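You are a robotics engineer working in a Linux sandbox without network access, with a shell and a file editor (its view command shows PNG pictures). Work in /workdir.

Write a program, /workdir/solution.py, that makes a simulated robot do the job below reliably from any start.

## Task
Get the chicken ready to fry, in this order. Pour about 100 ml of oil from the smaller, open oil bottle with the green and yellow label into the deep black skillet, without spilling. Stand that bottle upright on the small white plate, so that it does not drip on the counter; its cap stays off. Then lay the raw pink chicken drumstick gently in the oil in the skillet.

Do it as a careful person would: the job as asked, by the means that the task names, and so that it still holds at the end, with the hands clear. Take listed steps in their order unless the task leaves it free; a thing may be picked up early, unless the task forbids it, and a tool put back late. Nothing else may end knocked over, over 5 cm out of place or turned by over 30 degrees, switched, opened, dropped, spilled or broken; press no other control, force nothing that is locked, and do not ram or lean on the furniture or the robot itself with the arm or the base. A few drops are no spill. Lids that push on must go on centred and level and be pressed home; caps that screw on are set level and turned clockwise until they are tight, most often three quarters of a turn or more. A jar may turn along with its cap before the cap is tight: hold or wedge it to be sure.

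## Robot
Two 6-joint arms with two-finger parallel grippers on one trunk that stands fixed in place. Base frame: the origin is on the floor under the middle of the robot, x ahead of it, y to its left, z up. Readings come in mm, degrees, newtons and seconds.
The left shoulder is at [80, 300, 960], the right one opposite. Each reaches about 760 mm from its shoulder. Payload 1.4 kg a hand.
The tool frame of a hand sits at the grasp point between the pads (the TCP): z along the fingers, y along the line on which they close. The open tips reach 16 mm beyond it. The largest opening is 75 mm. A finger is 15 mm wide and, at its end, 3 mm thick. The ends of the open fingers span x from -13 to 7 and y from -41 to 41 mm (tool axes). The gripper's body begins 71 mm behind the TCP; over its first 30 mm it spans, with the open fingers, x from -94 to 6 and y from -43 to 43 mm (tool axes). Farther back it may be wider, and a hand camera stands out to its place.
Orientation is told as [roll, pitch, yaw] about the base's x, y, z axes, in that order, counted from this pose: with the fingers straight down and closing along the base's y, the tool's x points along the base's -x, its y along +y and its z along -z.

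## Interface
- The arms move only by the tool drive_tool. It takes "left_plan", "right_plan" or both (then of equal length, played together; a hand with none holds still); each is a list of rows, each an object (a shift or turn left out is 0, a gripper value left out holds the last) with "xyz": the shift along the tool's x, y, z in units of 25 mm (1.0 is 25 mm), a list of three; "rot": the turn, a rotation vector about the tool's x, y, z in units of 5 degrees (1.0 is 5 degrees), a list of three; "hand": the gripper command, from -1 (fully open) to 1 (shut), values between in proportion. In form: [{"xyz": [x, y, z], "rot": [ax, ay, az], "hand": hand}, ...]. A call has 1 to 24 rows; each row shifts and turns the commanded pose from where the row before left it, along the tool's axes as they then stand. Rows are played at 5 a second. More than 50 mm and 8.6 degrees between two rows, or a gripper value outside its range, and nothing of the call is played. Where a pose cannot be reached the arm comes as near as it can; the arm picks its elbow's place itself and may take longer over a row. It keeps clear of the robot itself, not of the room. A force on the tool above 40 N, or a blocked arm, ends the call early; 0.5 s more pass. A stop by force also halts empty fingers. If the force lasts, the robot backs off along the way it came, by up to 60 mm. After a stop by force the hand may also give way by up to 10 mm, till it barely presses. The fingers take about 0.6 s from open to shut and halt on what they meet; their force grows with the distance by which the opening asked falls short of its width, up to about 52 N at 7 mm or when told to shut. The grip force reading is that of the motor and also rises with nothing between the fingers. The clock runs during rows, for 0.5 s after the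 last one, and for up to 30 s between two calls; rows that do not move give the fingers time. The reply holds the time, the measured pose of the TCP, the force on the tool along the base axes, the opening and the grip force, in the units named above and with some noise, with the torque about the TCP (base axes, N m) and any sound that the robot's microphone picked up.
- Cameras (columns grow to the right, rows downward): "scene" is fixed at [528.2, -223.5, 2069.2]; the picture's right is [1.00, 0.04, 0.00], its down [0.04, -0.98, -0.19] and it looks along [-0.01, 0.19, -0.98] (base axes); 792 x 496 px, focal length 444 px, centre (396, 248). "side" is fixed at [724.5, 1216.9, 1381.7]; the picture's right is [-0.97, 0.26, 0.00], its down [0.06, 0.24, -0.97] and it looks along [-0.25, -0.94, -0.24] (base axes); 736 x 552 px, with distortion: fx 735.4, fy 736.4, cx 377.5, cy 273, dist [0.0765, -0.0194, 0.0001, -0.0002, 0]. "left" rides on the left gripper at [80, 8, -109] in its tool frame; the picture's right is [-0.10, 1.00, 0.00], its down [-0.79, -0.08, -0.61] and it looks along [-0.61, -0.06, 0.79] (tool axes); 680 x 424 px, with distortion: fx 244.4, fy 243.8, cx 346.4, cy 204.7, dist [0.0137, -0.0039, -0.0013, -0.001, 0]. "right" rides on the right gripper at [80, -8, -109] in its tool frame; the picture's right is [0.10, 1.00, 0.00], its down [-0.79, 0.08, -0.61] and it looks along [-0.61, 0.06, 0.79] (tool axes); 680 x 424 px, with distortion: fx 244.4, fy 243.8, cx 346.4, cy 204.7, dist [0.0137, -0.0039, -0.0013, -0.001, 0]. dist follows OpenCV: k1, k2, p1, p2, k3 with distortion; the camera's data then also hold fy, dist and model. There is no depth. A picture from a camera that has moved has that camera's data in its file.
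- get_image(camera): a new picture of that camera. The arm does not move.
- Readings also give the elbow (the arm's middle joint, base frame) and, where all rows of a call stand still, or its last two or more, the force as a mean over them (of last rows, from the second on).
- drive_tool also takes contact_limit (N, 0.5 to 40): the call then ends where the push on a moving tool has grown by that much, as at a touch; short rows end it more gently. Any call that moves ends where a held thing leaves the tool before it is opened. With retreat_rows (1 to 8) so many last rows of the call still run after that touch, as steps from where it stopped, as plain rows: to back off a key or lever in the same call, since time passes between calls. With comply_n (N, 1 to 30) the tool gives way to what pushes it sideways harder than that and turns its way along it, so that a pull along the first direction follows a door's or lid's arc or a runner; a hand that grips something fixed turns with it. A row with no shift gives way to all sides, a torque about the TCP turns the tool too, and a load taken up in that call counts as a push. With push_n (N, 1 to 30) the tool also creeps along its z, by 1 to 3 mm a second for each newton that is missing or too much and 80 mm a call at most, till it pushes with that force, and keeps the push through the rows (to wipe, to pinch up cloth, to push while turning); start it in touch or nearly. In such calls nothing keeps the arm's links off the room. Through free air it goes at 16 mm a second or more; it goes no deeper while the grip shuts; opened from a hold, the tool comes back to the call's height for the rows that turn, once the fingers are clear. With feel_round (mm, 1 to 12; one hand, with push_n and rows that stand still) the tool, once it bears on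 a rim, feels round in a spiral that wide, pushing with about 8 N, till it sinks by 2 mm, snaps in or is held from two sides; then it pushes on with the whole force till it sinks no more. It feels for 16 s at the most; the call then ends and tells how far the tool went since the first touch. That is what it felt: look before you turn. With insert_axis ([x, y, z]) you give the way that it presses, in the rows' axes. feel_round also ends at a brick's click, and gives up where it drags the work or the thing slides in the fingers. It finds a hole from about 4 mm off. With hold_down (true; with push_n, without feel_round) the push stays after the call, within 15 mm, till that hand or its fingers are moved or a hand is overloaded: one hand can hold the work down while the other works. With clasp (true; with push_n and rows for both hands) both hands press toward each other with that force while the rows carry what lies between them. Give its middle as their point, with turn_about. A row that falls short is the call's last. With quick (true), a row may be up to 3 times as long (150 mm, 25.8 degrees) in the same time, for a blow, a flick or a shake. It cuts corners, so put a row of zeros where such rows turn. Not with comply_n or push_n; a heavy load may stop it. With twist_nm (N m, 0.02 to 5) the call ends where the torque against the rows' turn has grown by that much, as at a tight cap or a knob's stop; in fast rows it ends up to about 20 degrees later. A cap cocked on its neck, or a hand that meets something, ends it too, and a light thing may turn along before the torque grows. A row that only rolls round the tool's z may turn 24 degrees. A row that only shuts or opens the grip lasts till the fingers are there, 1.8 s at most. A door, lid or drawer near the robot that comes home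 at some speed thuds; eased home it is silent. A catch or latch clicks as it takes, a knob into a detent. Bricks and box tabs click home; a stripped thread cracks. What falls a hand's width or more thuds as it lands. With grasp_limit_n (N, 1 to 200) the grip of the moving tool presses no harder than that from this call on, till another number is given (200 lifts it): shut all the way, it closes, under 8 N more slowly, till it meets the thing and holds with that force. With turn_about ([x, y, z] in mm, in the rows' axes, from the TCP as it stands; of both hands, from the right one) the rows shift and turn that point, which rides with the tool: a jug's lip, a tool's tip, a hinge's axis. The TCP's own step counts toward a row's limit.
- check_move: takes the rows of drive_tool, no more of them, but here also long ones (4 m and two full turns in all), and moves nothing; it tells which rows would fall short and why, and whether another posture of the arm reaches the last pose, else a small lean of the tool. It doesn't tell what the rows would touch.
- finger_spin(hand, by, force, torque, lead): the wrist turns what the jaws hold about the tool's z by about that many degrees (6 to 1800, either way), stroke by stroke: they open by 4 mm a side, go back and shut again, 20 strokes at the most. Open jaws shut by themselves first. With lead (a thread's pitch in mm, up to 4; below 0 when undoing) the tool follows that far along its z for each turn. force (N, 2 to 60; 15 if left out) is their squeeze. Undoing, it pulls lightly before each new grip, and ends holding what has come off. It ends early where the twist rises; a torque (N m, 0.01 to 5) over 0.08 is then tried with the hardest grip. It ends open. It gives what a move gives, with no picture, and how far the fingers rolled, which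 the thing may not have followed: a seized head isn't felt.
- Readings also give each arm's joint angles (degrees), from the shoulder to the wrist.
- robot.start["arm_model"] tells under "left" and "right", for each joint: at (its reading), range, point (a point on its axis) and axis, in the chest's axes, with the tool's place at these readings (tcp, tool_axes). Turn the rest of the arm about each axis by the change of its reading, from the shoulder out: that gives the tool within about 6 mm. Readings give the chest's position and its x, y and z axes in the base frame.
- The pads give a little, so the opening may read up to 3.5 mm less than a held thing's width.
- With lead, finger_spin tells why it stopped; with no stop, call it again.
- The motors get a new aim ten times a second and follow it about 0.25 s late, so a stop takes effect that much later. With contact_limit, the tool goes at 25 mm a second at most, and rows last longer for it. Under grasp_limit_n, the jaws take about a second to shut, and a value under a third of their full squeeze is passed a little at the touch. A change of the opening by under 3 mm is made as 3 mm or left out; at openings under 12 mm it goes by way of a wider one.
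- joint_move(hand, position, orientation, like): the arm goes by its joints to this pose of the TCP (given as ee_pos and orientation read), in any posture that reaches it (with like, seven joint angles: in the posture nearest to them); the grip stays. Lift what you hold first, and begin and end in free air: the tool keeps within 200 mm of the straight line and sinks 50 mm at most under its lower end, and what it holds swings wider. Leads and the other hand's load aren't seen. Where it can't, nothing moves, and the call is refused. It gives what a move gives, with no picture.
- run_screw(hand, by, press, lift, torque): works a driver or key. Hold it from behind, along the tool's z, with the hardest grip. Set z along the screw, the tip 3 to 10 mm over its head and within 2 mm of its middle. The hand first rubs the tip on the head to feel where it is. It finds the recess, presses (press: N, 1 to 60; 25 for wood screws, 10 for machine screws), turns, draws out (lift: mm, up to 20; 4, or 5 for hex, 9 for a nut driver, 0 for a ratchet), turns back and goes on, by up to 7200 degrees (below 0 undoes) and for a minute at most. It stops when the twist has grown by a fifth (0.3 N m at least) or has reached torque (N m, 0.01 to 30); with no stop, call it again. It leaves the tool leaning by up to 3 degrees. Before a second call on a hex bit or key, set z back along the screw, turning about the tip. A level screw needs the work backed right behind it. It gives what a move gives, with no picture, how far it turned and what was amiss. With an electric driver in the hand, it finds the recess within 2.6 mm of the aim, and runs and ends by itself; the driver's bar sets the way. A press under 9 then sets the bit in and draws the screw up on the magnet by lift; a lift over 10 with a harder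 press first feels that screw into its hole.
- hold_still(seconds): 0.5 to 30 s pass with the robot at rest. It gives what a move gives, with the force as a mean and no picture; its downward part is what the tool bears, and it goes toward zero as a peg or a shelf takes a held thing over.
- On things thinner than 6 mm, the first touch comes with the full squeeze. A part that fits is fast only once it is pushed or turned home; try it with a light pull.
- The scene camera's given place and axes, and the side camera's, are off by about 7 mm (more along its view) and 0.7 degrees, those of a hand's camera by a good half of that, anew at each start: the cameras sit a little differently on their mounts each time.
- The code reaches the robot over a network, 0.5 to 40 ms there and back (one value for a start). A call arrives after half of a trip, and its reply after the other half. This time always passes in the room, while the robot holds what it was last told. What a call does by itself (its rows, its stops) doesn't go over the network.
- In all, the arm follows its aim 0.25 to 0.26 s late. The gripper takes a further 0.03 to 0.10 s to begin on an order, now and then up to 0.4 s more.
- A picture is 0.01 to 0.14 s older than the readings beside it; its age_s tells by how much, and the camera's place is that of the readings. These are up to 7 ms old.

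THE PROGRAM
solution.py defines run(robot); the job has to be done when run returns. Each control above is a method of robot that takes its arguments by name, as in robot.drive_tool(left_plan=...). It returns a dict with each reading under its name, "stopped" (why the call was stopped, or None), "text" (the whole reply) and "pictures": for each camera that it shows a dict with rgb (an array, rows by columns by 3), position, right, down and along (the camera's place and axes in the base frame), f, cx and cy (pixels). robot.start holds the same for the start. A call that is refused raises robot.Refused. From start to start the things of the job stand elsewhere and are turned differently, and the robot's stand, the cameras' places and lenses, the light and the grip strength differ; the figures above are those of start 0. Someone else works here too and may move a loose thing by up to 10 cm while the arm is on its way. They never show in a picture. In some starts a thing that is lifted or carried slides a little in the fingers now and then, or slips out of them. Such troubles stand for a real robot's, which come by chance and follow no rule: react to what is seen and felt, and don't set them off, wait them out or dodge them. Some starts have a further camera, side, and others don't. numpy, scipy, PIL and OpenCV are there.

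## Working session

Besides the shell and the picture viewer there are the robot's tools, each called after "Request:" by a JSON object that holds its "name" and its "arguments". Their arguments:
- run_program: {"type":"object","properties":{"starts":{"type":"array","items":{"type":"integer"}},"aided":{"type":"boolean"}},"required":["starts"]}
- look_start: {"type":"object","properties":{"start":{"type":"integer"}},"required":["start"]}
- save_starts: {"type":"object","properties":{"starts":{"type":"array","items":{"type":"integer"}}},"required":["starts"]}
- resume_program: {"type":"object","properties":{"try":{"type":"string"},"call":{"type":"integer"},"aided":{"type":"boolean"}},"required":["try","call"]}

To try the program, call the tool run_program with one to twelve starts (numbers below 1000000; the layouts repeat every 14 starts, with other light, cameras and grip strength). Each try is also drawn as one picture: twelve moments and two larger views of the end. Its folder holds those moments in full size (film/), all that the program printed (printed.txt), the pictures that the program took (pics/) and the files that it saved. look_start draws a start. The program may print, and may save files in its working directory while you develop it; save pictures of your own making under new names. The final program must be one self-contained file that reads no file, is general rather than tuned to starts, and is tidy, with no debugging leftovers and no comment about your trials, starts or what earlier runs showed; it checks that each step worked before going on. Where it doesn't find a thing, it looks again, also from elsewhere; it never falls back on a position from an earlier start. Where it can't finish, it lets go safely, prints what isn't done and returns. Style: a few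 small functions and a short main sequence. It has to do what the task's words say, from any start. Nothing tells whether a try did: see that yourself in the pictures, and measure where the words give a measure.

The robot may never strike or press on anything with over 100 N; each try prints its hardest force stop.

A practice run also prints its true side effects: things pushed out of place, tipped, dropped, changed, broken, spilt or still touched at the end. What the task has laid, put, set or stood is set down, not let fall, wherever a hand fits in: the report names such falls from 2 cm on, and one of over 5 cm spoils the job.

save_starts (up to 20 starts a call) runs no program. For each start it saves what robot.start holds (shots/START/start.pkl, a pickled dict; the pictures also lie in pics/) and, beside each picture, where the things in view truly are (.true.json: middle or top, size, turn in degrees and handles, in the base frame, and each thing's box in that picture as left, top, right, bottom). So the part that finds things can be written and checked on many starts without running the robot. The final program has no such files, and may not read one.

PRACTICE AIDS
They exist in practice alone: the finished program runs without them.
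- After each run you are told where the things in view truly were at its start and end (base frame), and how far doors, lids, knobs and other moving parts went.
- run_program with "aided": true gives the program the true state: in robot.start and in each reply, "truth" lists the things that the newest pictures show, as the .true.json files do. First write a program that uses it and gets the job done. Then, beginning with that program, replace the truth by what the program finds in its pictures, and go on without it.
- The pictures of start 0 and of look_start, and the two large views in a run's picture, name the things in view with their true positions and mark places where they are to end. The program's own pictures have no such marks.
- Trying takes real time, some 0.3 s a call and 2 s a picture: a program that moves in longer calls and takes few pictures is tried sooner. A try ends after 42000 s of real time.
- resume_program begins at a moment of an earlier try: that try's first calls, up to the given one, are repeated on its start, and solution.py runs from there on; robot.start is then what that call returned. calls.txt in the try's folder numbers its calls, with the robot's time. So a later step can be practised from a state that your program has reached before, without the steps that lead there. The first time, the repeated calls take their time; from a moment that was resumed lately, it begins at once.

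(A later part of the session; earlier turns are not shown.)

```bash
cd /workdir && ls && wc -l src/*.py && cat src/a_base.py
```

```text
dev
pics
runs
shots
solution.py
src
start0
   97 src/a_base.py
  117 src/b_scene.py
  123 src/c_close.py
  254 src/d_arm.py
  348 src/e_job.py
  939 total
"""Pour 100 ml of oil into the skillet, stand the bottle on the plate, lay the drumstick in the oil.

Lengths are in mm and angles in degrees. A pose is a pair (position, 3 x 3 axes).
"""
import collections
import itertools

import cv2
import numpy as np
from scipy import ndimage, optimize
from scipy.spatial.transform import Rotation

X, Y, Z = np.eye(3)
FINGERS_DOWN = np.diag([-1.0, 1.0, -1.0])

OIL_ML = 100
COUNTER_Z = 915
SKILLET_RADIUS, SKILLET_FLOOR_RADIUS, SKILLET_HEIGHT, SKILLET_FLOOR = 135, 114, 67, 5
PLATE_RADIUS, PLATE_HEIGHT, PLATE_FLOOR = 100, 20, 8
DRUMSTICK_LENGTH, DRUMSTICK_WIDTH, DRUMSTICK_MIDDLE = 128, 53, 23
DRUMSTICK_WIDTHS = (32, 49, 52, 46, 35, 23, 21, 26)
BOTTLE_RADIUS, BOTTLE_HEIGHT = 35, 233
LABEL_FOOT, GREEN_TOP, LABEL_TOP, RING_HEIGHT, RING_RADIUS = 45, 66, 130, 214, 16
BOTTLE_BORE = (0, 6, 150, 160, 177, 205, 233), (28, 33.4, 33.4, 32, 26, 13.2, 13)
FINGER_OUTLINE = [(-5 - 2 * i, 7.5 - 2.85 * i) for i in range(14)] + [(x, 13.5) for x in (5, 6, 7, 8)]


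class Unfinished(Exception):
    """The job cannot be carried on."""


    """A step went amiss and has to be begun anew."""


# ---------------------------------------------------------------- geometry

def unit(v):
    return v / np.linalg.norm(v, axis=-1, keepdims=True)


def turn(rotation_vector):
    return cv2.Rodrigues(np.radians(rotation_vector))[0]


def turn_vector(axes):
    return Rotation.from_matrix(axes).as_rotvec(degrees=True)


def heading(v):
    return np.degrees(np.arctan2(v[1], v[0]))


def circle(degrees):
    a = np.radians(degrees)
    return np.stack([np.cos(a), np.sin(a), np.zeros_like(a)], axis=-1)


def apart(a, b):
    """Distance on the level."""
    return np.linalg.norm((a - b)[..., :2], axis=-1)


def hand_axes(yaw, dip):
    """Tool axes with the fingers heading at yaw, pointing down by dip and closing on the level."""
    return turn(Z * yaw) @ turn(Y * (dip - 90)) @ FINGERS_DOWN


class View:
    """A picture together with its camera."""

    def __init__(self, picture):
        self.rgb = picture["rgb"].astype(np.float32)
        self.place = np.array(picture["position"], float)
        self.axes = np.array([picture["right"], picture["down"], picture["along"]], float).T
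        self.focal = np.array([picture["f"], picture.get("fy", picture["f"])])
        self.centre = np.array([picture["cx"], picture["cy"]]) - 0.5
        self.dist = np.array(picture.get("dist", np.zeros(5)), float)

    def project(self, points):
        v = (points - self.place) @ self.axes
        x, y = np.moveaxis(np.clip(v[..., :2] / np.maximum(v[..., 2:], 1), -2, 2), -1, 0)
        k1, k2, p1, p2, k3 = self.dist
        r = np.minimum(x * x + y * y, 3)
        gain = 1 + r * (k1 + r * (k2 + r * k3))
        bent = [x * gain + 2 * p1 * x * y + p2 * (r + 2 * x * x), y * gain + 2 * p2 * x * y + p1 * (r + 2 * y * y)]
        return np.stack(bent, axis=-1) * self.focal + self.centre

    def rays(self, pixels):
        flat = cv2.undistortPoints(((pixels - self.centre) / self.focal)[:, None], np.eye(3), self.dist)[:, 0]
        return unit(np.c_[flat, np.ones(len(flat))] @ self.axes.T)

    def colours(self, pixels):
        """Colours at a rows x columns x 2 array of pixels; NaN outside the picture."""
        return cv2.remap(self.rgb, pixels.astype(np.float32), None, cv2.INTER_LINEAR, borderValue=(np.nan,) * 3)
```

```bash
cd /workdir && cat src/b_scene.py src/c_close.py
```

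```text
# ---------------------------------------------------------------- finding things from above

Thing = collections.namedtuple("Thing", "place way width", defaults=(None, None))


class Plan:
    """A picture redrawn as a map of the plane at some height over the counter, with the counter's colour as 1."""

    def __init__(self, view, height, near, cell=2.5):
        middle, half = ((450, 0), (550, 950)) if near is None else (near, (280, 280))
        xs, ys = (np.arange(m - h, m + h, cell) for m, h in zip(middle, half))
        self.cell = cell
        self.points = np.stack(np.broadcast_arrays(xs[:, None], ys, COUNTER_Z), axis=-1)
        self.rgb = np.nan_to_num(view.colours(view.project(self.points + Z * height))) / counter_colour(view)
        self.grey = self.rgb.mean(axis=2)

    def ring_mean(self, values, inner, outer, component=None):
        """Mean of the values over a ring round each cell, weighted by a component of the outward direction if asked."""
        steps = np.arange(-(outer // self.cell), outer // self.cell + 1) * self.cell
        offsets = np.meshgrid(steps, steps, indexing="ij")
        radius = np.hypot(*offsets)
        ring = (radius >= inner) & (radius <= outer)
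        kernel = ring / ring.sum() * (1 if component is None else offsets[component] / np.maximum(radius, 1))
        return cv2.filter2D(values.astype(np.float32), -1, kernel, borderType=cv2.BORDER_CONSTANT)

    def outline(self, values, radius, slope):
        """How much of the circle round each cell is an edge where the values rise outward, from -1 to 1."""
        rise = np.gradient(cv2.GaussianBlur(values, (0, 0), 0.8), self.cell)
        size = np.hypot(*rise) + slope
        return sum(self.ring_mean(rise[i] / size, radius - self.cell, radius + self.cell, i) for i in (0, 1))

    def peak(self, score, least):
        best = np.unravel_index(np.argmax(score), score.shape)
        return Thing(self.points[best]) if score[best] >= least else None


def roughness(grey, size):
    mean = cv2.blur(grey, (size, size))
    return np.sqrt(np.maximum(cv2.blur(grey * grey, (size, size)) - mean * mean, 0))


def counter_colour(view):
    """Mean colour of the speckled counter, which takes out the camera's gain and colour cast."""
    speckle = cv2.erode(roughness(view.rgb.mean(axis=2), 5), np.ones((15, 15), np.uint8))
    return np.median(cv2.blur(view.rgb, (9, 9))[speckle >= np.percentile(speckle, 90)], axis=0)


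def find_skillet(view, near=None):
    """Middle of the black disc of the skillet's size."""
    plan = Plan(view, SKILLET_HEIGHT, near)
    wall = plan.ring_mean(plan.grey < 0.4, SKILLET_RADIUS - 15, SKILLET_RADIUS - 3)
    shade = cv2.GaussianBlur(np.minimum(plan.grey, 0.6), (0, 0), 2)
    skillet = plan.peak(wall * plan.outline(shade, SKILLET_RADIUS, 0.005), 0.42)
    return skillet and Thing(skillet.place, find_handle(view, skillet.place))


def find_handle(view, skillet):
    """Direction of the skillet's handle: a dark bar with a lighter ground on both sides."""
    ways = circle(np.arange(0, 360, 1.0))
    bars = skillet + Z * 76 + ways[:, None] * np.arange(170, 310, 5)[:, None]
    middle, one_side, other_side = (view.colours(view.project(bars + np.cross(Z, ways)[:, None] * shift)).mean(axis=2)
                                    for shift in (0, -22, 22))
    contrast = np.log((np.minimum(one_side, other_side) + 10) / (middle + 10))
    return ways[np.argmax(ndimage.uniform_filter1d(np.nan_to_num(contrast).mean(axis=1), 4, mode="wrap"))]


def find_plate(view, near=None):
    """Middle of the smooth white disc of the small plate's size."""
    plan = Plan(view, PLATE_HEIGHT, near)
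    cream = cv2.blur(plan.grey - plan.rgb[..., 2], (5, 5))
    china = (plan.grey > 0.9) & (roughness(plan.grey, 5) < 0.04) & (cream < 0.05 * plan.grey)
    inside = plan.ring_mean(china, 45, PLATE_RADIUS - 10)
    return plan.peak(np.sqrt(np.abs(inside)) * plan.outline(-plan.grey, PLATE_RADIUS - 1, 0.005), 0.36)


def find_bottle(view, near=None, lifted=0):
    """The point of the counter under the open bottle's yellow neck ring."""
    plan = Plan(view, RING_HEIGHT + lifted, near, cell=1.5)
    light = plan.rgb[..., :2].min(axis=2)
    yellow = np.clip(light - plan.rgb[..., 2], 0, 1)
    ridge = sum(sign * plan.outline(yellow + light / 2, RING_RADIUS - 2.5 * sign, 0.02) for sign in (1, -1)) / 2
    return plan.peak(ridge * plan.ring_mean(yellow > 0.2, RING_RADIUS - 1.5, RING_RADIUS + 1.5), 0.33)


def drumstick_fit(points, cell):
    """How badly a patch fits the drumstick's outline; the middle of its meat, the way to its bone and its width."""
    middle = points.mean(axis=0)
    way = np.linalg.svd(points - middle, full_matrices=False)[2][0]
    way = way if (((points - middle) @ way) ** 3).sum() > 0 else -way
    along = (points - middle) @ way
    widths = np.histogram(along, len(DRUMSTICK_WIDTHS))[0] * cell ** 2 * len(DRUMSTICK_WIDTHS) / np.ptp(along)
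    scale = widths.sum() / sum(DRUMSTICK_WIDTHS)
    misfit = (np.abs(np.log((widths / scale + 1) / DRUMSTICK_WIDTHS)).mean() * 2
              + abs(np.log(np.ptp(along) / DRUMSTICK_LENGTH)) + abs(np.log(scale)) / 2)
    return misfit, Thing(middle - 10 * way, way, np.ptp(points @ np.cross(Z, way)))


def find_drumstick(view, near=None):
    """The patch, light on a dark ground or else pink, that is most like a drumstick."""
    plan = Plan(view, DRUMSTICK_MIDDLE, near, cell=2 if near is None else 1)
    red, green, blue = np.moveaxis(cv2.GaussianBlur(plan.rgb, (0, 0), 1.5 / plan.cell), 2, 0)
    light = [(red > level) & (red > 0.85 * blue) for level in (0.4, 0.7)]
    pink = [(red > 0.35) & (red > ratio * green) & (red > ratio * blue) for ratio in (1.06, 1.12)]
    fits = [(0.35 if near is None else 0.5, None)]
    for mask in light + pink:
        labels, _ = ndimage.label(ndimage.binary_opening(mask, iterations=round(3 / plan.cell)))
        for label, box in enumerate(ndimage.find_objects(labels), 1):
            if 80 < max(labels[box].shape) * plan.cell < 170:
                patch = ndimage.binary_fill_holes(labels[box] == label)
                if green[box][patch].mean() < 1.45 * blue[box][patch].mean():
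                    fits.append(drumstick_fit(plan.points[box][patch], plan.cell))
    return min(fits, key=lambda fit: fit[0])[1]


FINDERS = {"skillet": find_skillet, "plate": find_plate, "bottle": find_bottle, "drumstick": find_drumstick}


# ---------------------------------------------------------------- measuring with a hand camera

def fit_edges(view, edges, spread, reaches):
    """Fit the parameters of a model whose edges(parameters) are pairs of points on and just beyond an edge.

    The parameters start at zero and are expected within their spread. Also gives the share of edges that were met.
    """
    fitted = np.zeros(len(spread))
    for reach in reaches:
        on, beyond = map(view.project, edges(fitted))
        across, steps = unit(beyond - on), np.arange(-reach - 2, reach + 2.1, 0.25)
        strips = np.sqrt(view.colours(on[:, None] + across[:, None] * steps[:, None]))
        rise = ndimage.gaussian_filter1d(strips, 3, axis=1, order=1, mode="nearest")
        strength = np.nan_to_num(np.linalg.norm(rise - 0.6 * rise.mean(axis=2, keepdims=True), axis=2))
        best = np.argmax(strength * np.exp(-(steps / (1.3 * reach)) ** 4), axis=1)
        clear = strength[np.arange(len(best)), best] > 0.02
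        seen = on + across * steps[best, None]

        def misses(parameters):
            return np.r_[((view.project(edges(parameters)[0]) - seen) * across).sum(axis=1)[clear], parameters / spread / 2]

        fit = optimize.least_squares(misses, fitted, loss="cauchy", f_scale=reach / 4)
        fitted = fit.x
    return fitted, (np.abs(fit.fun[:clear.sum()]) < 1).sum() / len(clear)


def camera_shift(view, pose):
    """How far the hand camera sits from its given place, in tool axes, judged by the open fingers; None if unclear."""
    outline = np.array([[x, y, z] for y in (-37.5, 37.5) for x, z in FINGER_OUTLINE])
    outward = np.where(outline[:, :1] > 0, X + Z, -Y * np.sign(outline[:, 1:2]))

    def edges(shift):
        return [pose[0] + (points - shift) @ pose[1].T for points in (outline, outline + outward)]

    shift, met = fit_edges(view, edges, np.full(3, 3.0), (12, 5, 2))
    return shift if met > 0.6 else None


def guess_bottle(view, expected, axis):
    """Rough place of the bottle's foot from the green band of its label, or None."""
    red, green, blue = np.moveaxis(cv2.GaussianBlur(view.rgb, (0, 0), 1), 2, 0)
    labels, _ = ndimage.label(ndimage.binary_closing(green > 1.25 * np.maximum(red, blue) + 6, iterations=3))
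    level = unit(np.cross(axis, expected - view.place))
    ahead, guesses = np.cross(level, axis), []
    for label in 1 + np.flatnonzero(np.bincount(labels.ravel())[1:] > 300):
        rays = view.rays(np.argwhere(labels == label)[:, ::-1])
        bearing = np.arctan2(rays @ level, rays @ ahead)
        low, high = np.percentile(bearing, (0.5, 99.5))
        middle, distance = (low + high) / 2, BOTTLE_RADIUS / np.sin((high - low) / 2 + 1e-6)
        rise = np.tan(np.arcsin(np.percentile(rays @ axis, (5, 95)))).mean() * (distance - 0.85 * BOTTLE_RADIUS)
        guesses.append(view.place + distance * (np.cos(middle) * ahead + np.sin(middle) * level)
                       + axis * (rise - (LABEL_FOOT + GREEN_TOP) / 2))
    guesses = [foot for foot in guesses if np.linalg.norm(foot - expected) < 150]
    return min(guesses, key=lambda foot: np.linalg.norm(foot - expected), default=None)


def measure_bottle(view, expected, axis, sides_up_to=LABEL_TOP):
    """Foot and axis of the bottle from the edges of its green and yellow label, or None."""
    guess = guess_bottle(view, expected, axis)
    if guess is None:
        return None

    def placed(change):
        leaning = turn(change[3:]) @ axis
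        return guess + change[:3] + GREEN_TOP * (axis - leaning), leaning

    def edges(change):
        foot, up = placed(change)
        side = np.cross(up, view.place - foot)
        frame = np.array([np.cross(unit(side), up), unit(side), up])
        grazing = np.degrees(np.arccos(min(1, BOTTLE_RADIUS / np.linalg.norm(side))))
        flank = np.array(list(itertools.product((-grazing, grazing), np.arange(LABEL_FOOT + 2, sides_up_to - 2, 2))))
        arcs = np.array(list(itertools.product(np.arange(-54, 55, 4), (LABEL_FOOT, GREEN_TOP, LABEL_TOP))))
        angle, height = np.vstack([flank, arcs]).T
        on = BOTTLE_RADIUS * circle(angle) + np.outer(height, Z)
        outward = np.vstack([circle(flank[:, 0]), np.tile(Z, (len(arcs), 1))])
        return foot + on @ frame, foot + (on + outward) @ frame

    change, met = fit_edges(view, edges, np.array([20, 20, 20, 5, 5, 5.0]), (12, 6, 3, 2))
    return placed(change) if met > 0.5 else None


def bore(height):
    """Inner radius of the bottle."""
    return np.interp(height, *BOTTLE_BORE)


def oil_volume(level_at):
    """Millilitres in the tilted bottle under a surface that lies level_at(height) above its axis."""
    heights = np.arange(1.5, BOTTLE_HEIGHT)
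    radius = bore(heights)
    share = np.clip(level_at(heights) / radius, -1, 1)
    return (radius ** 2 * (np.pi - np.arccos(share) + share * np.sqrt(1 - share ** 2))).sum() / 1000


def measure_oil(view, foot, axis):
    """Millilitres in the tilted bottle and the height of their surface over its lip, or None.

    The oil line shows on the near wall on both sides of the label; the camera has to be lower than that line.
    """
    up = unit(Z - axis[2] * axis)
    near = np.cross(axis, up) * np.sign(np.cross(axis, up) @ (view.place - foot))
    levels = np.arange(-30, 32, 0.2)
    slope = -axis[2] / up[2]
    for _ in range(3):
        marks = []
        for heights in (np.arange(LABEL_FOOT - 20, LABEL_FOOT - 2.0), np.arange(LABEL_TOP + 4, LABEL_TOP + 24.0)):
            level = levels + slope * (heights - heights.mean())[:, None]
            depth = np.sqrt(np.maximum(bore(heights)[:, None] ** 2 - level ** 2, 0))
            wall = foot + heights[:, None, None] * axis + level[..., None] * up + depth[..., None] * near
            red, green, blue = np.moveaxis(view.colours(view.project(wall)), 2, 0)
            amber = np.clip((red + green - 2 * blue) / (red + green + 15), 0, 0.6)
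            edge = np.nan_to_num(-ndimage.gaussian_filter1d(amber, 4, axis=1, order=1, mode="nearest")).mean(axis=0)
            if edge.max() < 0.006:
                return None
            marks.append((heights.mean(), levels[np.argmax(edge)]))
        surface = np.poly1d(np.polyfit(*zip(*marks), 1))
        slope = surface[1]
    if abs(np.degrees(np.arctan(slope) + np.arcsin(axis[2]))) > 8:
        return None
    return oil_volume(surface), surface(BOTTLE_HEIGHT) + bore(BOTTLE_HEIGHT)
```

```bash
cd /workdir && cat src/d_arm.py
```

```text
# ---------------------------------------------------------------- the arms

# Joints: base yaw, shoulder, elbow and wrist pitch (each from the line of the link before), wrist yaw, roll.
JOINT_LOW, JOINT_HIGH = np.array([[-140, -84, 16, -85, -85, -114], [140, 114, 158, 85, 85, 114]])
SHOULDER_OUT, UPPER_ARM, FOREARM, WRIST_LINK = 20, 264, 252.2, 74
WRIST_TO_TCP = np.array([44, 0, 166.3])
TUCKED = np.array([0, -58, 116, 47, 0, 0.0])

# Balls (x, y, z, radius) in tool axes that cover the open hand; the first FINGER_BALLS are the fingers' ends.
HAND_BALLS = np.array([(x, y * sign, z, radius) for x, y, z, radius in
                       [(-1, 39, 9, 7), (-6, 42, -10, 12), (-5, 50, -35, 12), (-32, 42, -35, 12),
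                        (-5, 54, -62, 14), (-40, 48, -65, 16), (-78, 42, -70, 16), (-10, 20, -75, 18)]
                       for sign in (-1, 1)]
                      + [(-76, 0, -92, 20), (-44, 0, -110, 33), (-44, 0, -140, 33), (-44, 0, -170, 42),
                         (86, 0, -126, 21), (55, 0, -126, 13), (25, 0, -126, 13)], float)
FINGER_BALLS = 4
BALL_RADII = np.r_[HAND_BALLS[:, 3], 36, 38, 36, 36, 36, 45]


def segment_distance(points, start, end):
    along = np.clip((points - start) @ (end - start) / np.sum((end - start) ** 2), 0, 1)
    return np.linalg.norm(points - start - along[..., None] * (end - start), axis=-1)


def eased(count):
    return (1 - np.cos(np.pi * np.arange(1, count + 1) / count)) / 2


class Arm:
    """One arm. Its soft joints leave the pose that is read apart from the aim that was commanded."""

    def __init__(self, robot, name):
        self.robot, self.name = robot, name
        self.side = 1 if name == "left" else -1
        self.base = np.array([60, 300 * self.side, 960.0])
        self.camera_shift = None
        self.read(robot.start)
        self.aim = self.pose

    def read(self, reply):
        self.place = np.array(reply[self.name + "_ee_pos"])
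        self.axes = Rotation.from_euler("xyz", reply[self.name + "_orientation"], degrees=True).as_matrix() @ FINGERS_DOWN
        self.pose = self.place, self.axes
        self.opening = reply[self.name + "_grip_width"]

    def joints_for(self, places, axes):
        """Joint angles for any number of poses; a pose beyond reach gets an elbow below its range."""
        wrist = places - axes @ WRIST_TO_TCP - self.base
        yaw = np.arctan2(wrist[..., 1], wrist[..., 0])
        out = circle(np.degrees(yaw))
        ahead, aside = (np.einsum("...i,...ij->...j", v, axes) for v in (out, np.cross(Z, out)))
        pitch = (np.arctan2(ahead[..., 2], axes[..., 2, 2]) + 1) % (2 * np.pi) - 1
        reach = apart(wrist, 0) - SHOULDER_OUT - WRIST_LINK * np.sin(pitch)
        rise = wrist[..., 2] - WRIST_LINK * np.cos(pitch)
        cosine = (reach ** 2 + rise ** 2 - UPPER_ARM ** 2 - FOREARM ** 2) / (2 * UPPER_ARM * FOREARM)
        elbow = np.arccos(np.clip(cosine, -1, 1)) - np.maximum(cosine - 1, 0)
        shoulder = np.arctan2(reach, rise) - np.arctan2(FOREARM * np.sin(elbow), UPPER_ARM + FOREARM * np.cos(elbow))
        return np.degrees(np.stack([yaw, shoulder, elbow, pitch - shoulder - elbow,
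                                    np.arcsin(np.clip(-aside[..., 2], -1, 1)), np.arctan2(aside[..., 0], aside[..., 1])], -1))

    def posture(self, joints):
        """TCP places, tool axes and the middles of the covering balls for rows of joint angles."""
        yaw, pitches = joints[:, 0], np.cumsum(joints[:, 1:4], axis=1)
        upper, fore, link = (Rotation.from_euler("ZY", np.c_[yaw, p], degrees=True).as_matrix() for p in pitches.T)
        axes = link @ Rotation.from_euler("XZ", joints[:, 4:], degrees=True).as_matrix()
        elbow = self.base + SHOULDER_OUT * circle(yaw) + upper @ Z * UPPER_ARM
        wrist = elbow + fore @ Z * FOREARM + link @ Z * WRIST_LINK
        places = wrist + axes @ WRIST_TO_TCP
        hand = places[:, None] + HAND_BALLS[:, :3] @ axes.transpose(0, 2, 1)
        links = [wrist - link @ X * 55] + [elbow + fore @ (Z * FOREARM * t - X * 15) for t in np.linspace(1, 0, 5)]
        return places, axes, np.concatenate([hand, np.stack(links, axis=1)], axis=1)

    def balls(self):
        return self.posture(self.joints_for(*self.pose)[None])[2][0]

    def look(self):
        view = View(self.robot.get_image(camera=self.name)["pictures"][self.name])
        if self.camera_shift is None and self.opening > 74:
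            self.camera_shift = camera_shift(view, self.pose)
        if self.camera_shift is not None:
            view.place += self.axes @ self.camera_shift
        return view

    def wait(self, seconds):
        self.read(self.robot.hold_still(seconds=seconds))

    def drive(self, rows, **options):
        reply = self.robot.drive_tool(**{self.name + "_plan": rows}, **options)
        self.read(reply)
        if reply["stopped"] or "out of reach" in reply["text"]:
            self.aim = self.pose
        if reply["stopped"]:
            raise Again(f"the {self.name} arm was stopped: {reply['stopped']}")

    def command(self, aims):
        for first in range(0, len(aims), 24):
            rows = []
            for place, axes in aims[first:first + 24]:
                rows.append({"xyz": ((place - self.aim[0]) @ self.aim[1] / 25).tolist(),
                             "rot": (turn_vector(self.aim[1].T @ axes) / 5).tolist()})
                self.aim = place, axes
            self.drive(rows)

    def glide(self, place, axes, speed=120):
        """Take the aim to a pose, on an arc round the arm's base, at no more than speed mm a second."""
        start, start_axes = self.aim
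        sweep = heading(place - self.base) - heading(start - self.base)
        shift = turn(-Z * sweep) @ (place - self.base) - (start - self.base)
        twist = turn_vector(turn(-Z * sweep) @ axes @ start_axes.T)
        rows = max(8 * np.linalg.norm(place - start) / speed, (np.linalg.norm(twist) + abs(sweep)) / 4.5)
        self.command([(self.base + turn(Z * sweep * t) @ (start - self.base + shift * t),
                       turn(Z * sweep * t) @ turn(twist * t) @ start_axes) for t in eased(int(rows) + 1)])

    def move(self, place, axes, speed=120, within=None):
        """Bring the pose that is read to the one given, making up for the sag; with within, correct it that closely."""
        for _ in range(4):
            self.glide(self.aim[0] + place - self.place, self.aim[1] @ self.axes.T @ axes, speed)
            if within is None or (np.linalg.norm(place - self.place) < within
                                  and np.linalg.norm(turn_vector(axes @ self.axes.T)) < 1 + within / 8):
                return
            if np.linalg.norm(self.aim[0] - self.place) > 90:
                raise Again(f"the {self.name} arm does not follow")

    def close(self, force):
        self.drive([{"hand": 1}] + [{}] * 4, grasp_limit_n=force)

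    def open(self):
        self.drive([{"hand": -1}, {}])


class Room:
    """Where the things are, as the scene camera last showed them, and how near the arms come to them."""

    def __init__(self, robot):
        self.robot = robot
        self.arms = [Arm(robot, "right"), Arm(robot, "left")]
        first = View(robot.start["pictures"]["scene"])
        self.seen = {name: thing for name, find in FINDERS.items() if (thing := find(first))}
        self.shift = np.zeros(3)

    def __getitem__(self, name):
        """The place of a thing, corrected by what a hand has last learnt about the scene camera's error."""
        return self.seen[name].place + self.shift

    def view(self, camera="scene"):
        return View(self.robot.get_image(camera=camera)["pictures"][camera])

    def watch(self, *names):
        """Look again, and begin the step anew if one of these things shows up elsewhere."""
        view, moved = self.view(), []
        for name in names:
            thing = FINDERS[name](view, self.seen[name].place)
            if thing and apart(thing.place, self.seen[name].place) > 18:
                self.seen[name] = thing
                moved.append(name)
        if moved:
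            raise Again(f"the {' and the '.join(moved)} moved")
        return view

    def clearance(self, arm, joints, floor=40, reaching=None):
        """For rows of joint angles, the least gap between the arm and all but what its fingers are reaching for."""
        balls = arm.posture(joints)[2]
        other = next(a for a in self.arms if a is not arm).balls()[FINGER_BALLS::2]
        elbow = balls[:, -1:]
        own = np.min([np.linalg.norm(balls - arm.base - (elbow - arm.base) * t, axis=2) for t in (-0.15, 0, 0.3, 0.6)], axis=0)
        own[:, len(HAND_BALLS):] = np.inf
        ground = balls[..., 2] - COUNTER_Z - floor
        if reaching:
            ground[:, :2 * FINGER_BALLS] = np.inf
        gaps = [ground, own - 35, apart(balls, X * -20) - 40,
                (np.linalg.norm(balls[:, :, None] - other, axis=3) - BALL_RADII[FINGER_BALLS::2]).min(axis=2) - 20]
        if "skillet" in self.seen:
            skillet, handle = self["skillet"], self.seen["skillet"].way
            section = np.stack([apart(balls, skillet), balls[..., 2] - COUNTER_Z], axis=-1)
            wall = np.array([[SKILLET_FLOOR_RADIUS, 0], [SKILLET_RADIUS, SKILLET_HEIGHT]])
            gaps += [segment_distance(section, *wall),
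                     segment_distance(balls, skillet + 140 * handle + 60 * Z, skillet + 320 * handle + 84 * Z) - 13]
        if "bottle" in self.seen and reaching != "bottle":
            gaps.append(segment_distance(balls, self["bottle"], self["bottle"] + 210 * Z) - BOTTLE_RADIUS)
        return (np.min(gaps, axis=0) - BALL_RADII).min(axis=1)

    def ease(self, arm, courses, **options):
        """For each list of poses, how much room it leaves to the things around and the joints' ends; under 0 is none."""
        places, axes = (np.array([[pose[i] for pose in course] for course in courses]) for i in (0, 1))
        joints = arm.joints_for(places, axes).reshape(-1, 6)
        slack = 2 * np.minimum(joints - JOINT_LOW, JOINT_HIGH - joints).min(axis=1)
        slack += 10 * (slack > 0)
        return np.minimum(slack, self.clearance(arm, joints, **options)).reshape(len(courses), -1).min(axis=1)

    def route(self, arm, goal):
        """Rows of joint angles that lead to the goal, straight or bowed so as to keep clear of things."""
        start = arm.joints_for(*arm.pose)
        low, high = np.minimum(JOINT_LOW, start), np.maximum(JOINT_HIGH, start)

        def bowed(bow, t):
            return np.clip(start + np.outer(t, goal - start) + np.outer(4 * t * (1 - t), bow), low, high)

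        def cost(bow):
            joints = bowed(bow, np.linspace(0, 1, 24))
            behind = np.abs(arm.joints_for(*arm.posture(joints)[:2]) - joints).max() > 1
            return (np.maximum(45 - self.clearance(arm, joints, floor), 0) ** 2).sum() + bow @ bow / 4 + 1e6 * behind

        floor = min(40, (arm.balls()[:, 2] - BALL_RADII).min() - COUNTER_Z - 15)
        bows = np.random.default_rng(0).normal(size=(120, 6)) * np.linspace(0, 25, 120)[:, None]
        bow = min(bows, key=cost)
        for count in itertools.count(2):
            joints = bowed(bow, np.r_[0, eased(count)])
            places, axes, _ = arm.posture(joints)
            if (np.linalg.norm(np.diff(places, axis=0), axis=1).max() < 35
                    and np.linalg.norm(turn_vector(axes[1:] @ axes[:-1].transpose(0, 2, 1)), axis=1).max() < 7):
                gaps = self.clearance(arm, joints, floor)
                if gaps.min() < min(0, gaps[0] - 3):
                    raise Again(f"no clear way for the {arm.name} arm")
                return list(zip(places, axes))

    def travel(self, arm, goal, watching=()):
        """Take the empty hand to these joint angles, with an eye on the things named."""
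        poses = self.route(arm, goal)
        arm.glide(*poses[0])
        leg = []
        for pose in poses[1:]:
            leg.append(pose)
            if pose is poses[-1] or (watching and np.linalg.norm(pose[0] - arm.place) > 110):
                arm.command(leg)
                leg = []
                if watching:
                    self.watch(*watching)
        if np.linalg.norm(poses[-1][0] - arm.place) > 25:
            raise Again(f"the {arm.name} arm did not arrive")

    def park(self, arm, outward=10):
        """Tuck the arm in, out of the scene camera's way."""
        if arm.place[2] < COUNTER_Z + 80:
            arm.move(arm.place * (X + Y) + Z * (COUNTER_Z + 95), arm.axes)
        self.travel(arm, TUCKED + np.eye(6)[0] * outward * arm.side)

    def survey(self, *names):
        """Find these things afresh, if need be with the arms turned elsewhere and through the other cameras."""
        missing = list(names)
        for outward in (None, 60, -20):
            if outward is not None:
                for arm in self.arms:
                    self.park(arm, outward)
            view = self.view()
            for name in list(missing):
                thing = FINDERS[name](view)
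                if thing:
                    self.seen[name] = thing
                    missing.remove(name)
            if not missing:
                return
        raise Unfinished(f"cannot find the {' and the '.join(missing)}")
```

```bash
cd /workdir && cat src/e_job.py; cat dev/test_plan.py
```

```text
# ---------------------------------------------------------------- steps that both things share

def attempt(step, *arguments, times=5):
    for _ in range(times):
        try:
            return step(*arguments)
        except Again as trouble:
            print(f"{step.__name__}: {trouble}")
    raise Unfinished(f"{step.__name__} failed {times} times")


def choose(room, arms, options, course, liking, plenty=30, **clearance):
    """The arm and option whose course(arm, *option), a list of poses, is roomy and best liked."""
    ease = np.array([room.ease(arm, [course(arm, *option) for option in options], **clearance) for arm in arms])
    merit = np.where(ease > 0, np.minimum(ease, plenty) + [liking(*option) for option in options] + ease / 100, -np.inf)
    best_arm, best_option = np.unravel_index(np.argmax(merit), merit.shape)
    if ease[best_arm, best_option] <= 0:
        raise Unfinished(f"no arm has room for the {course.__name__}")
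    return arms[best_arm], options[best_option]


def set_down(arm, place, axes):
    """Let the counter take over what the hand holds, which is to touch down near this pose."""
    arm.move(place + 18 * Z, axes, speed=70, within=5)
    arm.glide(place - 4 * Z, axes, speed=25)
    for _ in range(9):
        height = arm.place[2]
        if height - arm.aim[0][2] > 12:
            break
        arm.glide(arm.aim[0] - 5 * Z, axes, speed=20)
        if height - arm.place[2] < 2 and arm.place[2] - arm.aim[0][2] > 7:
            break
    else:
        raise Again("nothing bears the load")
    arm.glide(arm.place - 2 * Z, arm.axes, speed=30)


# ---------------------------------------------------------------- the oil

GRIP_HEIGHT, GRIP_DIP, GRIP_FORCE = 92, 20, 30
STAND_OFF, CARRY_LIFT = 105, 100
BOTTLE_IN_HAND = hand_axes(0, GRIP_DIP).T @ Z


def level_way(axes):
    return unit(axes[:, 2] * (X + Y))


def choose_side_grip(room, arms, foot, slack=(0,)):
    """The arm, the spot and the tool axes with which to grip an upright bottle whose foot is at, or slack short of, foot."""
    def spot(arm, short):
        return foot - short * circle(heading(foot - arm.base))

    def grip_on_the_bottle(arm, swing, short):
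        axes = hand_axes(heading(foot - arm.base) + swing, GRIP_DIP)
        return [(spot(arm, short) + Z * (GRIP_HEIGHT + up) - level_way(axes) * back, axes)
                for back, up in [(STAND_OFF, 25), (60, 8), (30, 8), (0, 8), (0, CARRY_LIFT + 30)]]

    options = list(itertools.product(range(-60, 61, 5), slack))
    arm, (swing, short) = choose(room, arms, options, grip_on_the_bottle, lambda swing, short: -abs(swing) / 6 - short / 2,
                                 floor=5, reaching="bottle")
    return arm, spot(arm, short), hand_axes(heading(foot - arm.base) + swing, GRIP_DIP)


class Oil:
    """The bottle's part of the job."""

    def __init__(self, room):
        self.room = room
        self.arm = None
        self.first_ml, self.poured_ml = None, 0

    def face(self, foot, axes):
        """Look at the standing bottle: its foot as the arm reads it, and the hand's pose square round its body."""
        seen = measure_bottle(self.arm.look(), foot, Z)
        if seen is None or seen[1][2] < np.cos(np.radians(12)):
            raise Again("the hand camera shows no upright bottle")
        foot, axis = seen
        return foot, (foot + GRIP_HEIGHT * axis, turn(np.degrees(np.cross(Z, axis))) @ axes)

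    def take(self):
        room = self.room
        if self.arm:
            self.withdraw()
        room.survey("skillet", "plate", "bottle")
        arm, foot, axes = choose_side_grip(room, room.arms, room["bottle"])
        way = level_way(axes)
        room.travel(arm, arm.joints_for(foot + Z * (GRIP_HEIGHT + 35) - way * STAND_OFF, axes), ("bottle", "skillet"))
        self.arm = arm
        first, (place, square) = self.face(foot, axes)
        if apart(first, foot) > 55:
            raise Again("the bottle is not where it stood")
        room.shift = (first - room.seen["bottle"].place) * (X + Y)
        for back in (60, 36, 34, 32, 30):
            arm.move(place - way * back, square, speed=70, within=3)
            foot, (place, square) = self.face(first, axes)
            if apart(foot, first) > 20:
                raise Again("the bottle moved")
            if back < 40 and abs((place - arm.place) @ square[:, 1]) < 1:
                break
        arm.move(place + way * 2, square, speed=35, within=4)
        arm.close(GRIP_FORCE)
        if not 55 < arm.opening < 72:
            raise Again("the fingers missed the bottle")
        self.level = turn(-Z * heading(way)) @ square
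        self.counter_z = foot[2]
        del room.seen["bottle"]
        self.lift(unit((foot - room["skillet"]) * (X + Y)) * 10)
        self.held()

    def upright(self, yaw):
        return turn(Z * yaw) @ self.level

    def lift(self, shift=0):
        arm = self.arm
        place = arm.place * (X + Y) + Z * (self.counter_z + GRIP_HEIGHT + CARRY_LIFT) + shift
        arm.move(place, self.upright(heading(arm.axes[:, 2])), speed=80, within=10)

    def held(self):
        """A picture of the bottle in the hand, its foot and its axis."""
        arm = self.arm
        for _ in range(3):
            axis, view = arm.axes @ BOTTLE_IN_HAND, arm.look()
            seen = measure_bottle(view, arm.place - GRIP_HEIGHT * axis, axis, GRIP_HEIGHT - 8)
            if seen and arm.opening > 55:
                return view, *seen
        raise Unfinished("the bottle is not in the hand")

    def plan_pour(self):
        """The hand's pose for each tilt, with the mouth coming down over the skillet and the camera under the oil line."""
        skillet = self.room["skillet"]

        def pose(tilt, side, swing, short, height):
            yaw = heading(skillet - self.arm.base) + swing
            toward = side * circle(yaw + 90)
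            place = skillet - toward * (BOTTLE_HEIGHT - GRIP_HEIGHT + 15) - circle(yaw) * short
            height = np.interp(tilt, (35, 75), (GRIP_HEIGHT + CARRY_LIFT + 10, height))
            spin = 12.5 * side - 3.3 * self.arm.side
            return place + Z * height, turn(np.cross(Z, toward) * tilt) @ hand_axes(yaw - spin, GRIP_DIP)

        def pouring(_, *option):
            poses = [pose(tilt, *option) for tilt in (0, 35, 60, 75, 85, 100)]
            return poses + [(place + 30 * Z, axes) for place, axes in poses[::2]]

        def liking(side, swing, short, height):
            return -abs(swing) / 12 - short / 5 - height / 2.5 - apart(pose(0, side, swing, short, height)[0], self.arm.place) / 50

        options = list(itertools.product((1, -1), range(-50, 51, 10), (0, 20, 40), range(150, 201, 10)))
        option = choose(self.room, [self.arm], options, pouring, liking, plenty=22, floor=25)[1]
        return lambda tilt: (pose(tilt, *option)[0] + Z * (self.counter_z - COUNTER_Z), pose(tilt, *option)[1])

    def carry_to_skillet(self):
        tilted = self.plan_pour()
        self.arm.move(*tilted(0), within=10)
        self.room.watch("skillet")
        return tilted

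    def pour(self):
        arm = self.arm
        tilted = attempt(self.carry_to_skillet)
        for tilt in (35, 66):
            arm.move(*tilted(tilt), within=10)
        try:
            while tilt < 95:
                arm.wait(1.5)
                oil = measure_oil(*self.held())
                if oil and oil[1] > -7:
                    break
                tilt += np.clip((-3 - oil[1]) / 2.6, 1, 7) if oil else 2
                arm.move(*tilted(tilt))
            else:
                raise Unfinished("cannot see the oil in the bottle")
            self.first_ml = left = oil[0]
            while self.poured_ml < OIL_ML - 8:
                while self.first_ml - left < OIL_ML - 4:
                    tilt += np.clip((9.5 - oil[1]) / 3, 0.2, 3)
                    if tilt > 110:
                        raise Unfinished("the oil does not run")
                    arm.move(*tilted(tilt))
                    arm.wait(0.5)
                    oil = measure_oil(*self.held()) or oil
                    left = oil[0]
                tilt -= 5
                arm.move(*tilted(tilt))
                arm.wait(3)
                oil = measure_oil(*self.held()) or oil
                left = oil[0]
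                self.poured_ml = self.first_ml - left
        finally:
            for tilt in (70, 35, 0):
                arm.move(*tilted(tilt))

    def carry_to_plate(self):
        room, arm = self.room, self.arm
        self.lift()
        _, spot, axes = choose_side_grip(room, [arm], room["plate"] + PLATE_FLOOR * Z, (0, 10, 20))
        arm.move(spot * (X + Y) + Z * arm.place[2], self.upright(heading(axes[:, 2])), within=10)
        room.watch("plate", "skillet")
        return spot, axes

    def stand_on_plate(self):
        room, arm = self.room, self.arm
        spot, axes = attempt(self.carry_to_plate)
        _, foot, axis = self.held()
        righting = turn(np.degrees(np.cross(axis, self.upright(heading(axes[:, 2])) @ BOTTLE_IN_HAND)))
        spot = spot + Z * (self.counter_z - COUNTER_Z)
        set_down(arm, spot + righting @ (arm.place - foot), righting @ arm.axes)
        arm.open()
        foot, (place, square) = self.face(spot, axes)
        arm.move(arm.place + square[:, 1] * ((place - arm.place) @ square[:, 1]), arm.axes)
        room.seen["bottle"] = Thing(room.seen["plate"].place)
        self.withdraw()
        room.survey("bottle", "plate")
        print("bottle off centre", room["bottle"] - room["plate"])

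    def withdraw(self):
        arm = self.arm
        arm.open()
        arm.move(arm.place - level_way(arm.axes) * 40 + Z * 4, arm.axes, speed=40)
        arm.move(arm.place - level_way(arm.axes) * 55 + Z * 25, arm.axes)
        self.arm = None
        self.room.park(arm)


# ---------------------------------------------------------------- the chicken

MEAT_FORCE, HOVER, MEAT_LIFT = 5.5, 75, 95


def meat_axes(yaw, dip, lean):
    return turn(circle(yaw) * lean) @ hand_axes(yaw, dip)


class Chicken:
    """The drumstick's part of the job."""

    def __init__(self, room):
        self.room = room
        self.arm = None

    def plan_laying(self, arm, dip, lean, bone):
        """The roomiest pose at which the drumstick, with its bone turned so far from the hand's yaw, lies in the skillet."""
        skillet, poses, merits = self.room["skillet"], [], []
        out = heading(skillet - arm.base)
        for swing in range(-90, 91, 15):
            axes = meat_axes(out + swing, dip, lean)
            for ahead, aside in itertools.product(range(-60, 61, 15), (-30, 0, 30)):
                place = skillet + turn(Z * out) @ [ahead, aside, DRUMSTICK_MIDDLE]
                ends = apart(place + np.outer((-42, 90), circle(out + swing + bone)), skillet).max()
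                if ends < SKILLET_FLOOR_RADIUS - 10:
                    poses.append((place, axes))
                    merits.append(SKILLET_FLOOR_RADIUS + 5 - ends)
        ease = self.room.ease(arm, [[(place + Z * up, axes) for up in (0, 30, 60, MEAT_LIFT + 10)] for place, axes in poses],
                              floor=0, reaching="drumstick")
        merits = np.minimum(ease, merits) + np.array(merits) / 20
        return merits.max(), poses[np.argmax(merits)]

    def plan_grip(self):
        room = self.room
        place, yaw = room["drumstick"] + DRUMSTICK_MIDDLE * Z, heading(room.seen["drumstick"].way)
        options = list(itertools.product(range(40, 91, 5), (0, -12, 12, -24, 24), (0, 180)))
        grips = []
        for arm in room.arms:
            ease = room.ease(arm, [[(place + Z * up, meat_axes(yaw - bone, dip, lean)) for up in (0, 40, MEAT_LIFT + 10)]
                                   for dip, lean, bone in options], floor=20, reaching="drumstick")
            grips += [(min(e, 25) - abs(option[1]) / 2 + option[0] / 20, e, arm, option) for e, option in zip(ease, options) if e > 0]
        best = None
        for merit, ease, arm, option in sorted(grips, key=lambda grip: -grip[0]):
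            if best and merit < best[0]:
                break
            laying = self.plan_laying(arm, *option)[0]
            merit -= max(0, min(ease, 25) - laying)
            if laying > 0 and (best is None or merit > best[0]):
                best = merit, arm, option
        if best is None:
            raise Unfinished("no arm can bring the drumstick to the skillet")
        return best[1:]

    def sight(self, expected):
        """The meat's middle as the arm reads it, with its distance judged by its width, and the bone's heading."""
        view = self.arm.look()
        lower = expected[2] - COUNTER_Z - DRUMSTICK_MIDDLE
        view.place -= Z * lower
        thing = find_drumstick(view, expected)
        if thing is None or apart(thing.place, expected) > 70:
            raise Again("the hand camera does not show the drumstick where it lay")
        scale = np.clip(DRUMSTICK_WIDTH / thing.width, 0.85, 1.15)
        return view.place + Z * lower + (thing.place + Z * DRUMSTICK_MIDDLE - view.place) * scale, heading(thing.way)

    def take(self):
        room = self.room
        if self.arm:
            self.withdraw()
        room.survey("skillet", "drumstick")
        arm, self.grip = self.plan_grip()
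        dip, lean, bone = self.grip
        place, axes = room["drumstick"] + DRUMSTICK_MIDDLE * Z, meat_axes(heading(room.seen["drumstick"].way) - bone, dip, lean)
        self.arm = arm
        room.travel(arm, arm.joints_for(place + Z * MEAT_LIFT, axes))
        for up in (HOVER, 45):
            place, yaw = self.sight(place)
            axes = meat_axes(yaw - bone, dip, lean)
            arm.move(place + Z * up, axes, speed=80, within=4)
        room.shift = (place - room.seen["drumstick"].place) * (X + Y)
        arm.move(place - Z * 2, axes, speed=50)
        arm.close(MEAT_FORCE)
        self.height = arm.place[2]
        self.check_grip()
        arm.move(arm.place + Z * MEAT_LIFT, axes, speed=80, within=8)
        self.check_grip()

    def check_grip(self):
        if not 25 < self.arm.opening < 62:
            raise Again("the drumstick is not in the fingers")

    def carry_to_skillet(self):
        place, axes = self.plan_laying(self.arm, *self.grip)[1]
        place = place * (X + Y) + Z * self.height
        self.arm.move(place + Z * MEAT_LIFT, axes, within=6)
        self.room.watch("skillet")
        return place, axes

    def lay(self):
        self.take()
        set_down(self.arm, *attempt(self.carry_to_skillet))
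        self.withdraw()
        self.room.survey("skillet", "drumstick")
        print("drumstick off centre", self.room["drumstick"] - self.room["skillet"])

    def withdraw(self):
        arm = self.arm
        arm.open()
        if arm.place[2] < COUNTER_Z + 100:
            arm.move(arm.place * (X + Y) + Z * (COUNTER_Z + DRUMSTICK_MIDDLE + MEAT_LIFT), arm.axes, speed=70)
        self.arm = None
        self.room.park(arm)


def run(robot):
    room = Room(robot)
    for arm in room.arms:
        room.park(arm)
    oil, chicken = Oil(room), Chicken(room)
    attempt(oil.take)
    oil.pour()
    print("poured", oil.poured_ml)
    oil.stand_on_plate()
    attempt(chicken.lay)
import pickle,glob,time,types,sys
exec(''.join(open(f).read() for f in sorted(glob.glob('src/*.py'))))
np.set_printoptions(precision=0,suppress=True,linewidth=200)
ch=choose
def choose(room,arms,options,course,liking,plenty=30,**k):
    a,o=ch(room,arms,options,course,liking,plenty,**k); print('|',course.__name__[:4],a.name[0],o,'%.0f'%room.ease(a,[course(a,*o)],**k)[0],end=' '); return a,o
def put(a,p,R): a.place,a.axes=p,R; a.pose=a.aim=(p,R)
def go(room,a,q):
    P=room.route(a,q); J=np.array([a.joints_for(*p) for p in P]); g=room.clearance(a,J,0); print('<%d %.0f/%.0f>'%(len(P),g[0],g.min()),end=''); put(a,*P[-1])
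for s in range(14):
    t=time.time();room=Room(types.SimpleNamespace(start=pickle.load(open(f'shots/{s}/start.pkl','rb')))); print(s,end=' ')
    try:
        for a in room.arms:
            if a.place[2]<995: put(a,a.place*(X+Y)+Z*1010,a.axes)
            go(room,a,TUCKED+np.eye(6)[0]*10*a.side)
        a,foot,axes=choose_side_grip(room,room.arms,room['bottle']); go(room,a,a.joints_for(foot+Z*127-level_way(axes)*STAND_OFF,axes))
        put(a,foot+Z*192,axes); del room.seen['bottle']
        o=Oil(room);o.arm=a;o.counter_z=915;o.plan_pour()
        _,foot,axes=choose_side_grip(room,[a],room['plate']+8*Z,(0,10,20)); room.seen['bottle']=room.seen['plate']
        put(a,foot+Z*121-level_way(axes)*95,axes); go(room,a,TUCKED+np.eye(6)[0]*10*a.side)
        c=Chicken(room); a,g=c.plan_grip(); m,(p,R)=c.plan_laying(a,*g); print('|',a.name[0],g,'%.0f'%m,p-room['skillet'],round(heading(R[:,2])),end='')
        go(room,a,a.joints_for(room['drumstick']+Z*118,meat_axes(heading(room.seen['drumstick'].way)-g[2],*g[:2])))
        put(a,p+Z*95,R); go(room,a,TUCKED+np.eye(6)[0]*10*a.side)
    except (Again,Unfinished) as e: print('!!',e,end='')
    print(' %.1fs'%(time.time()-t))
print(a.posture(TUCKED[None])[0],a.posture(TUCKED[None])[2][0,[19,20,-1]])
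```

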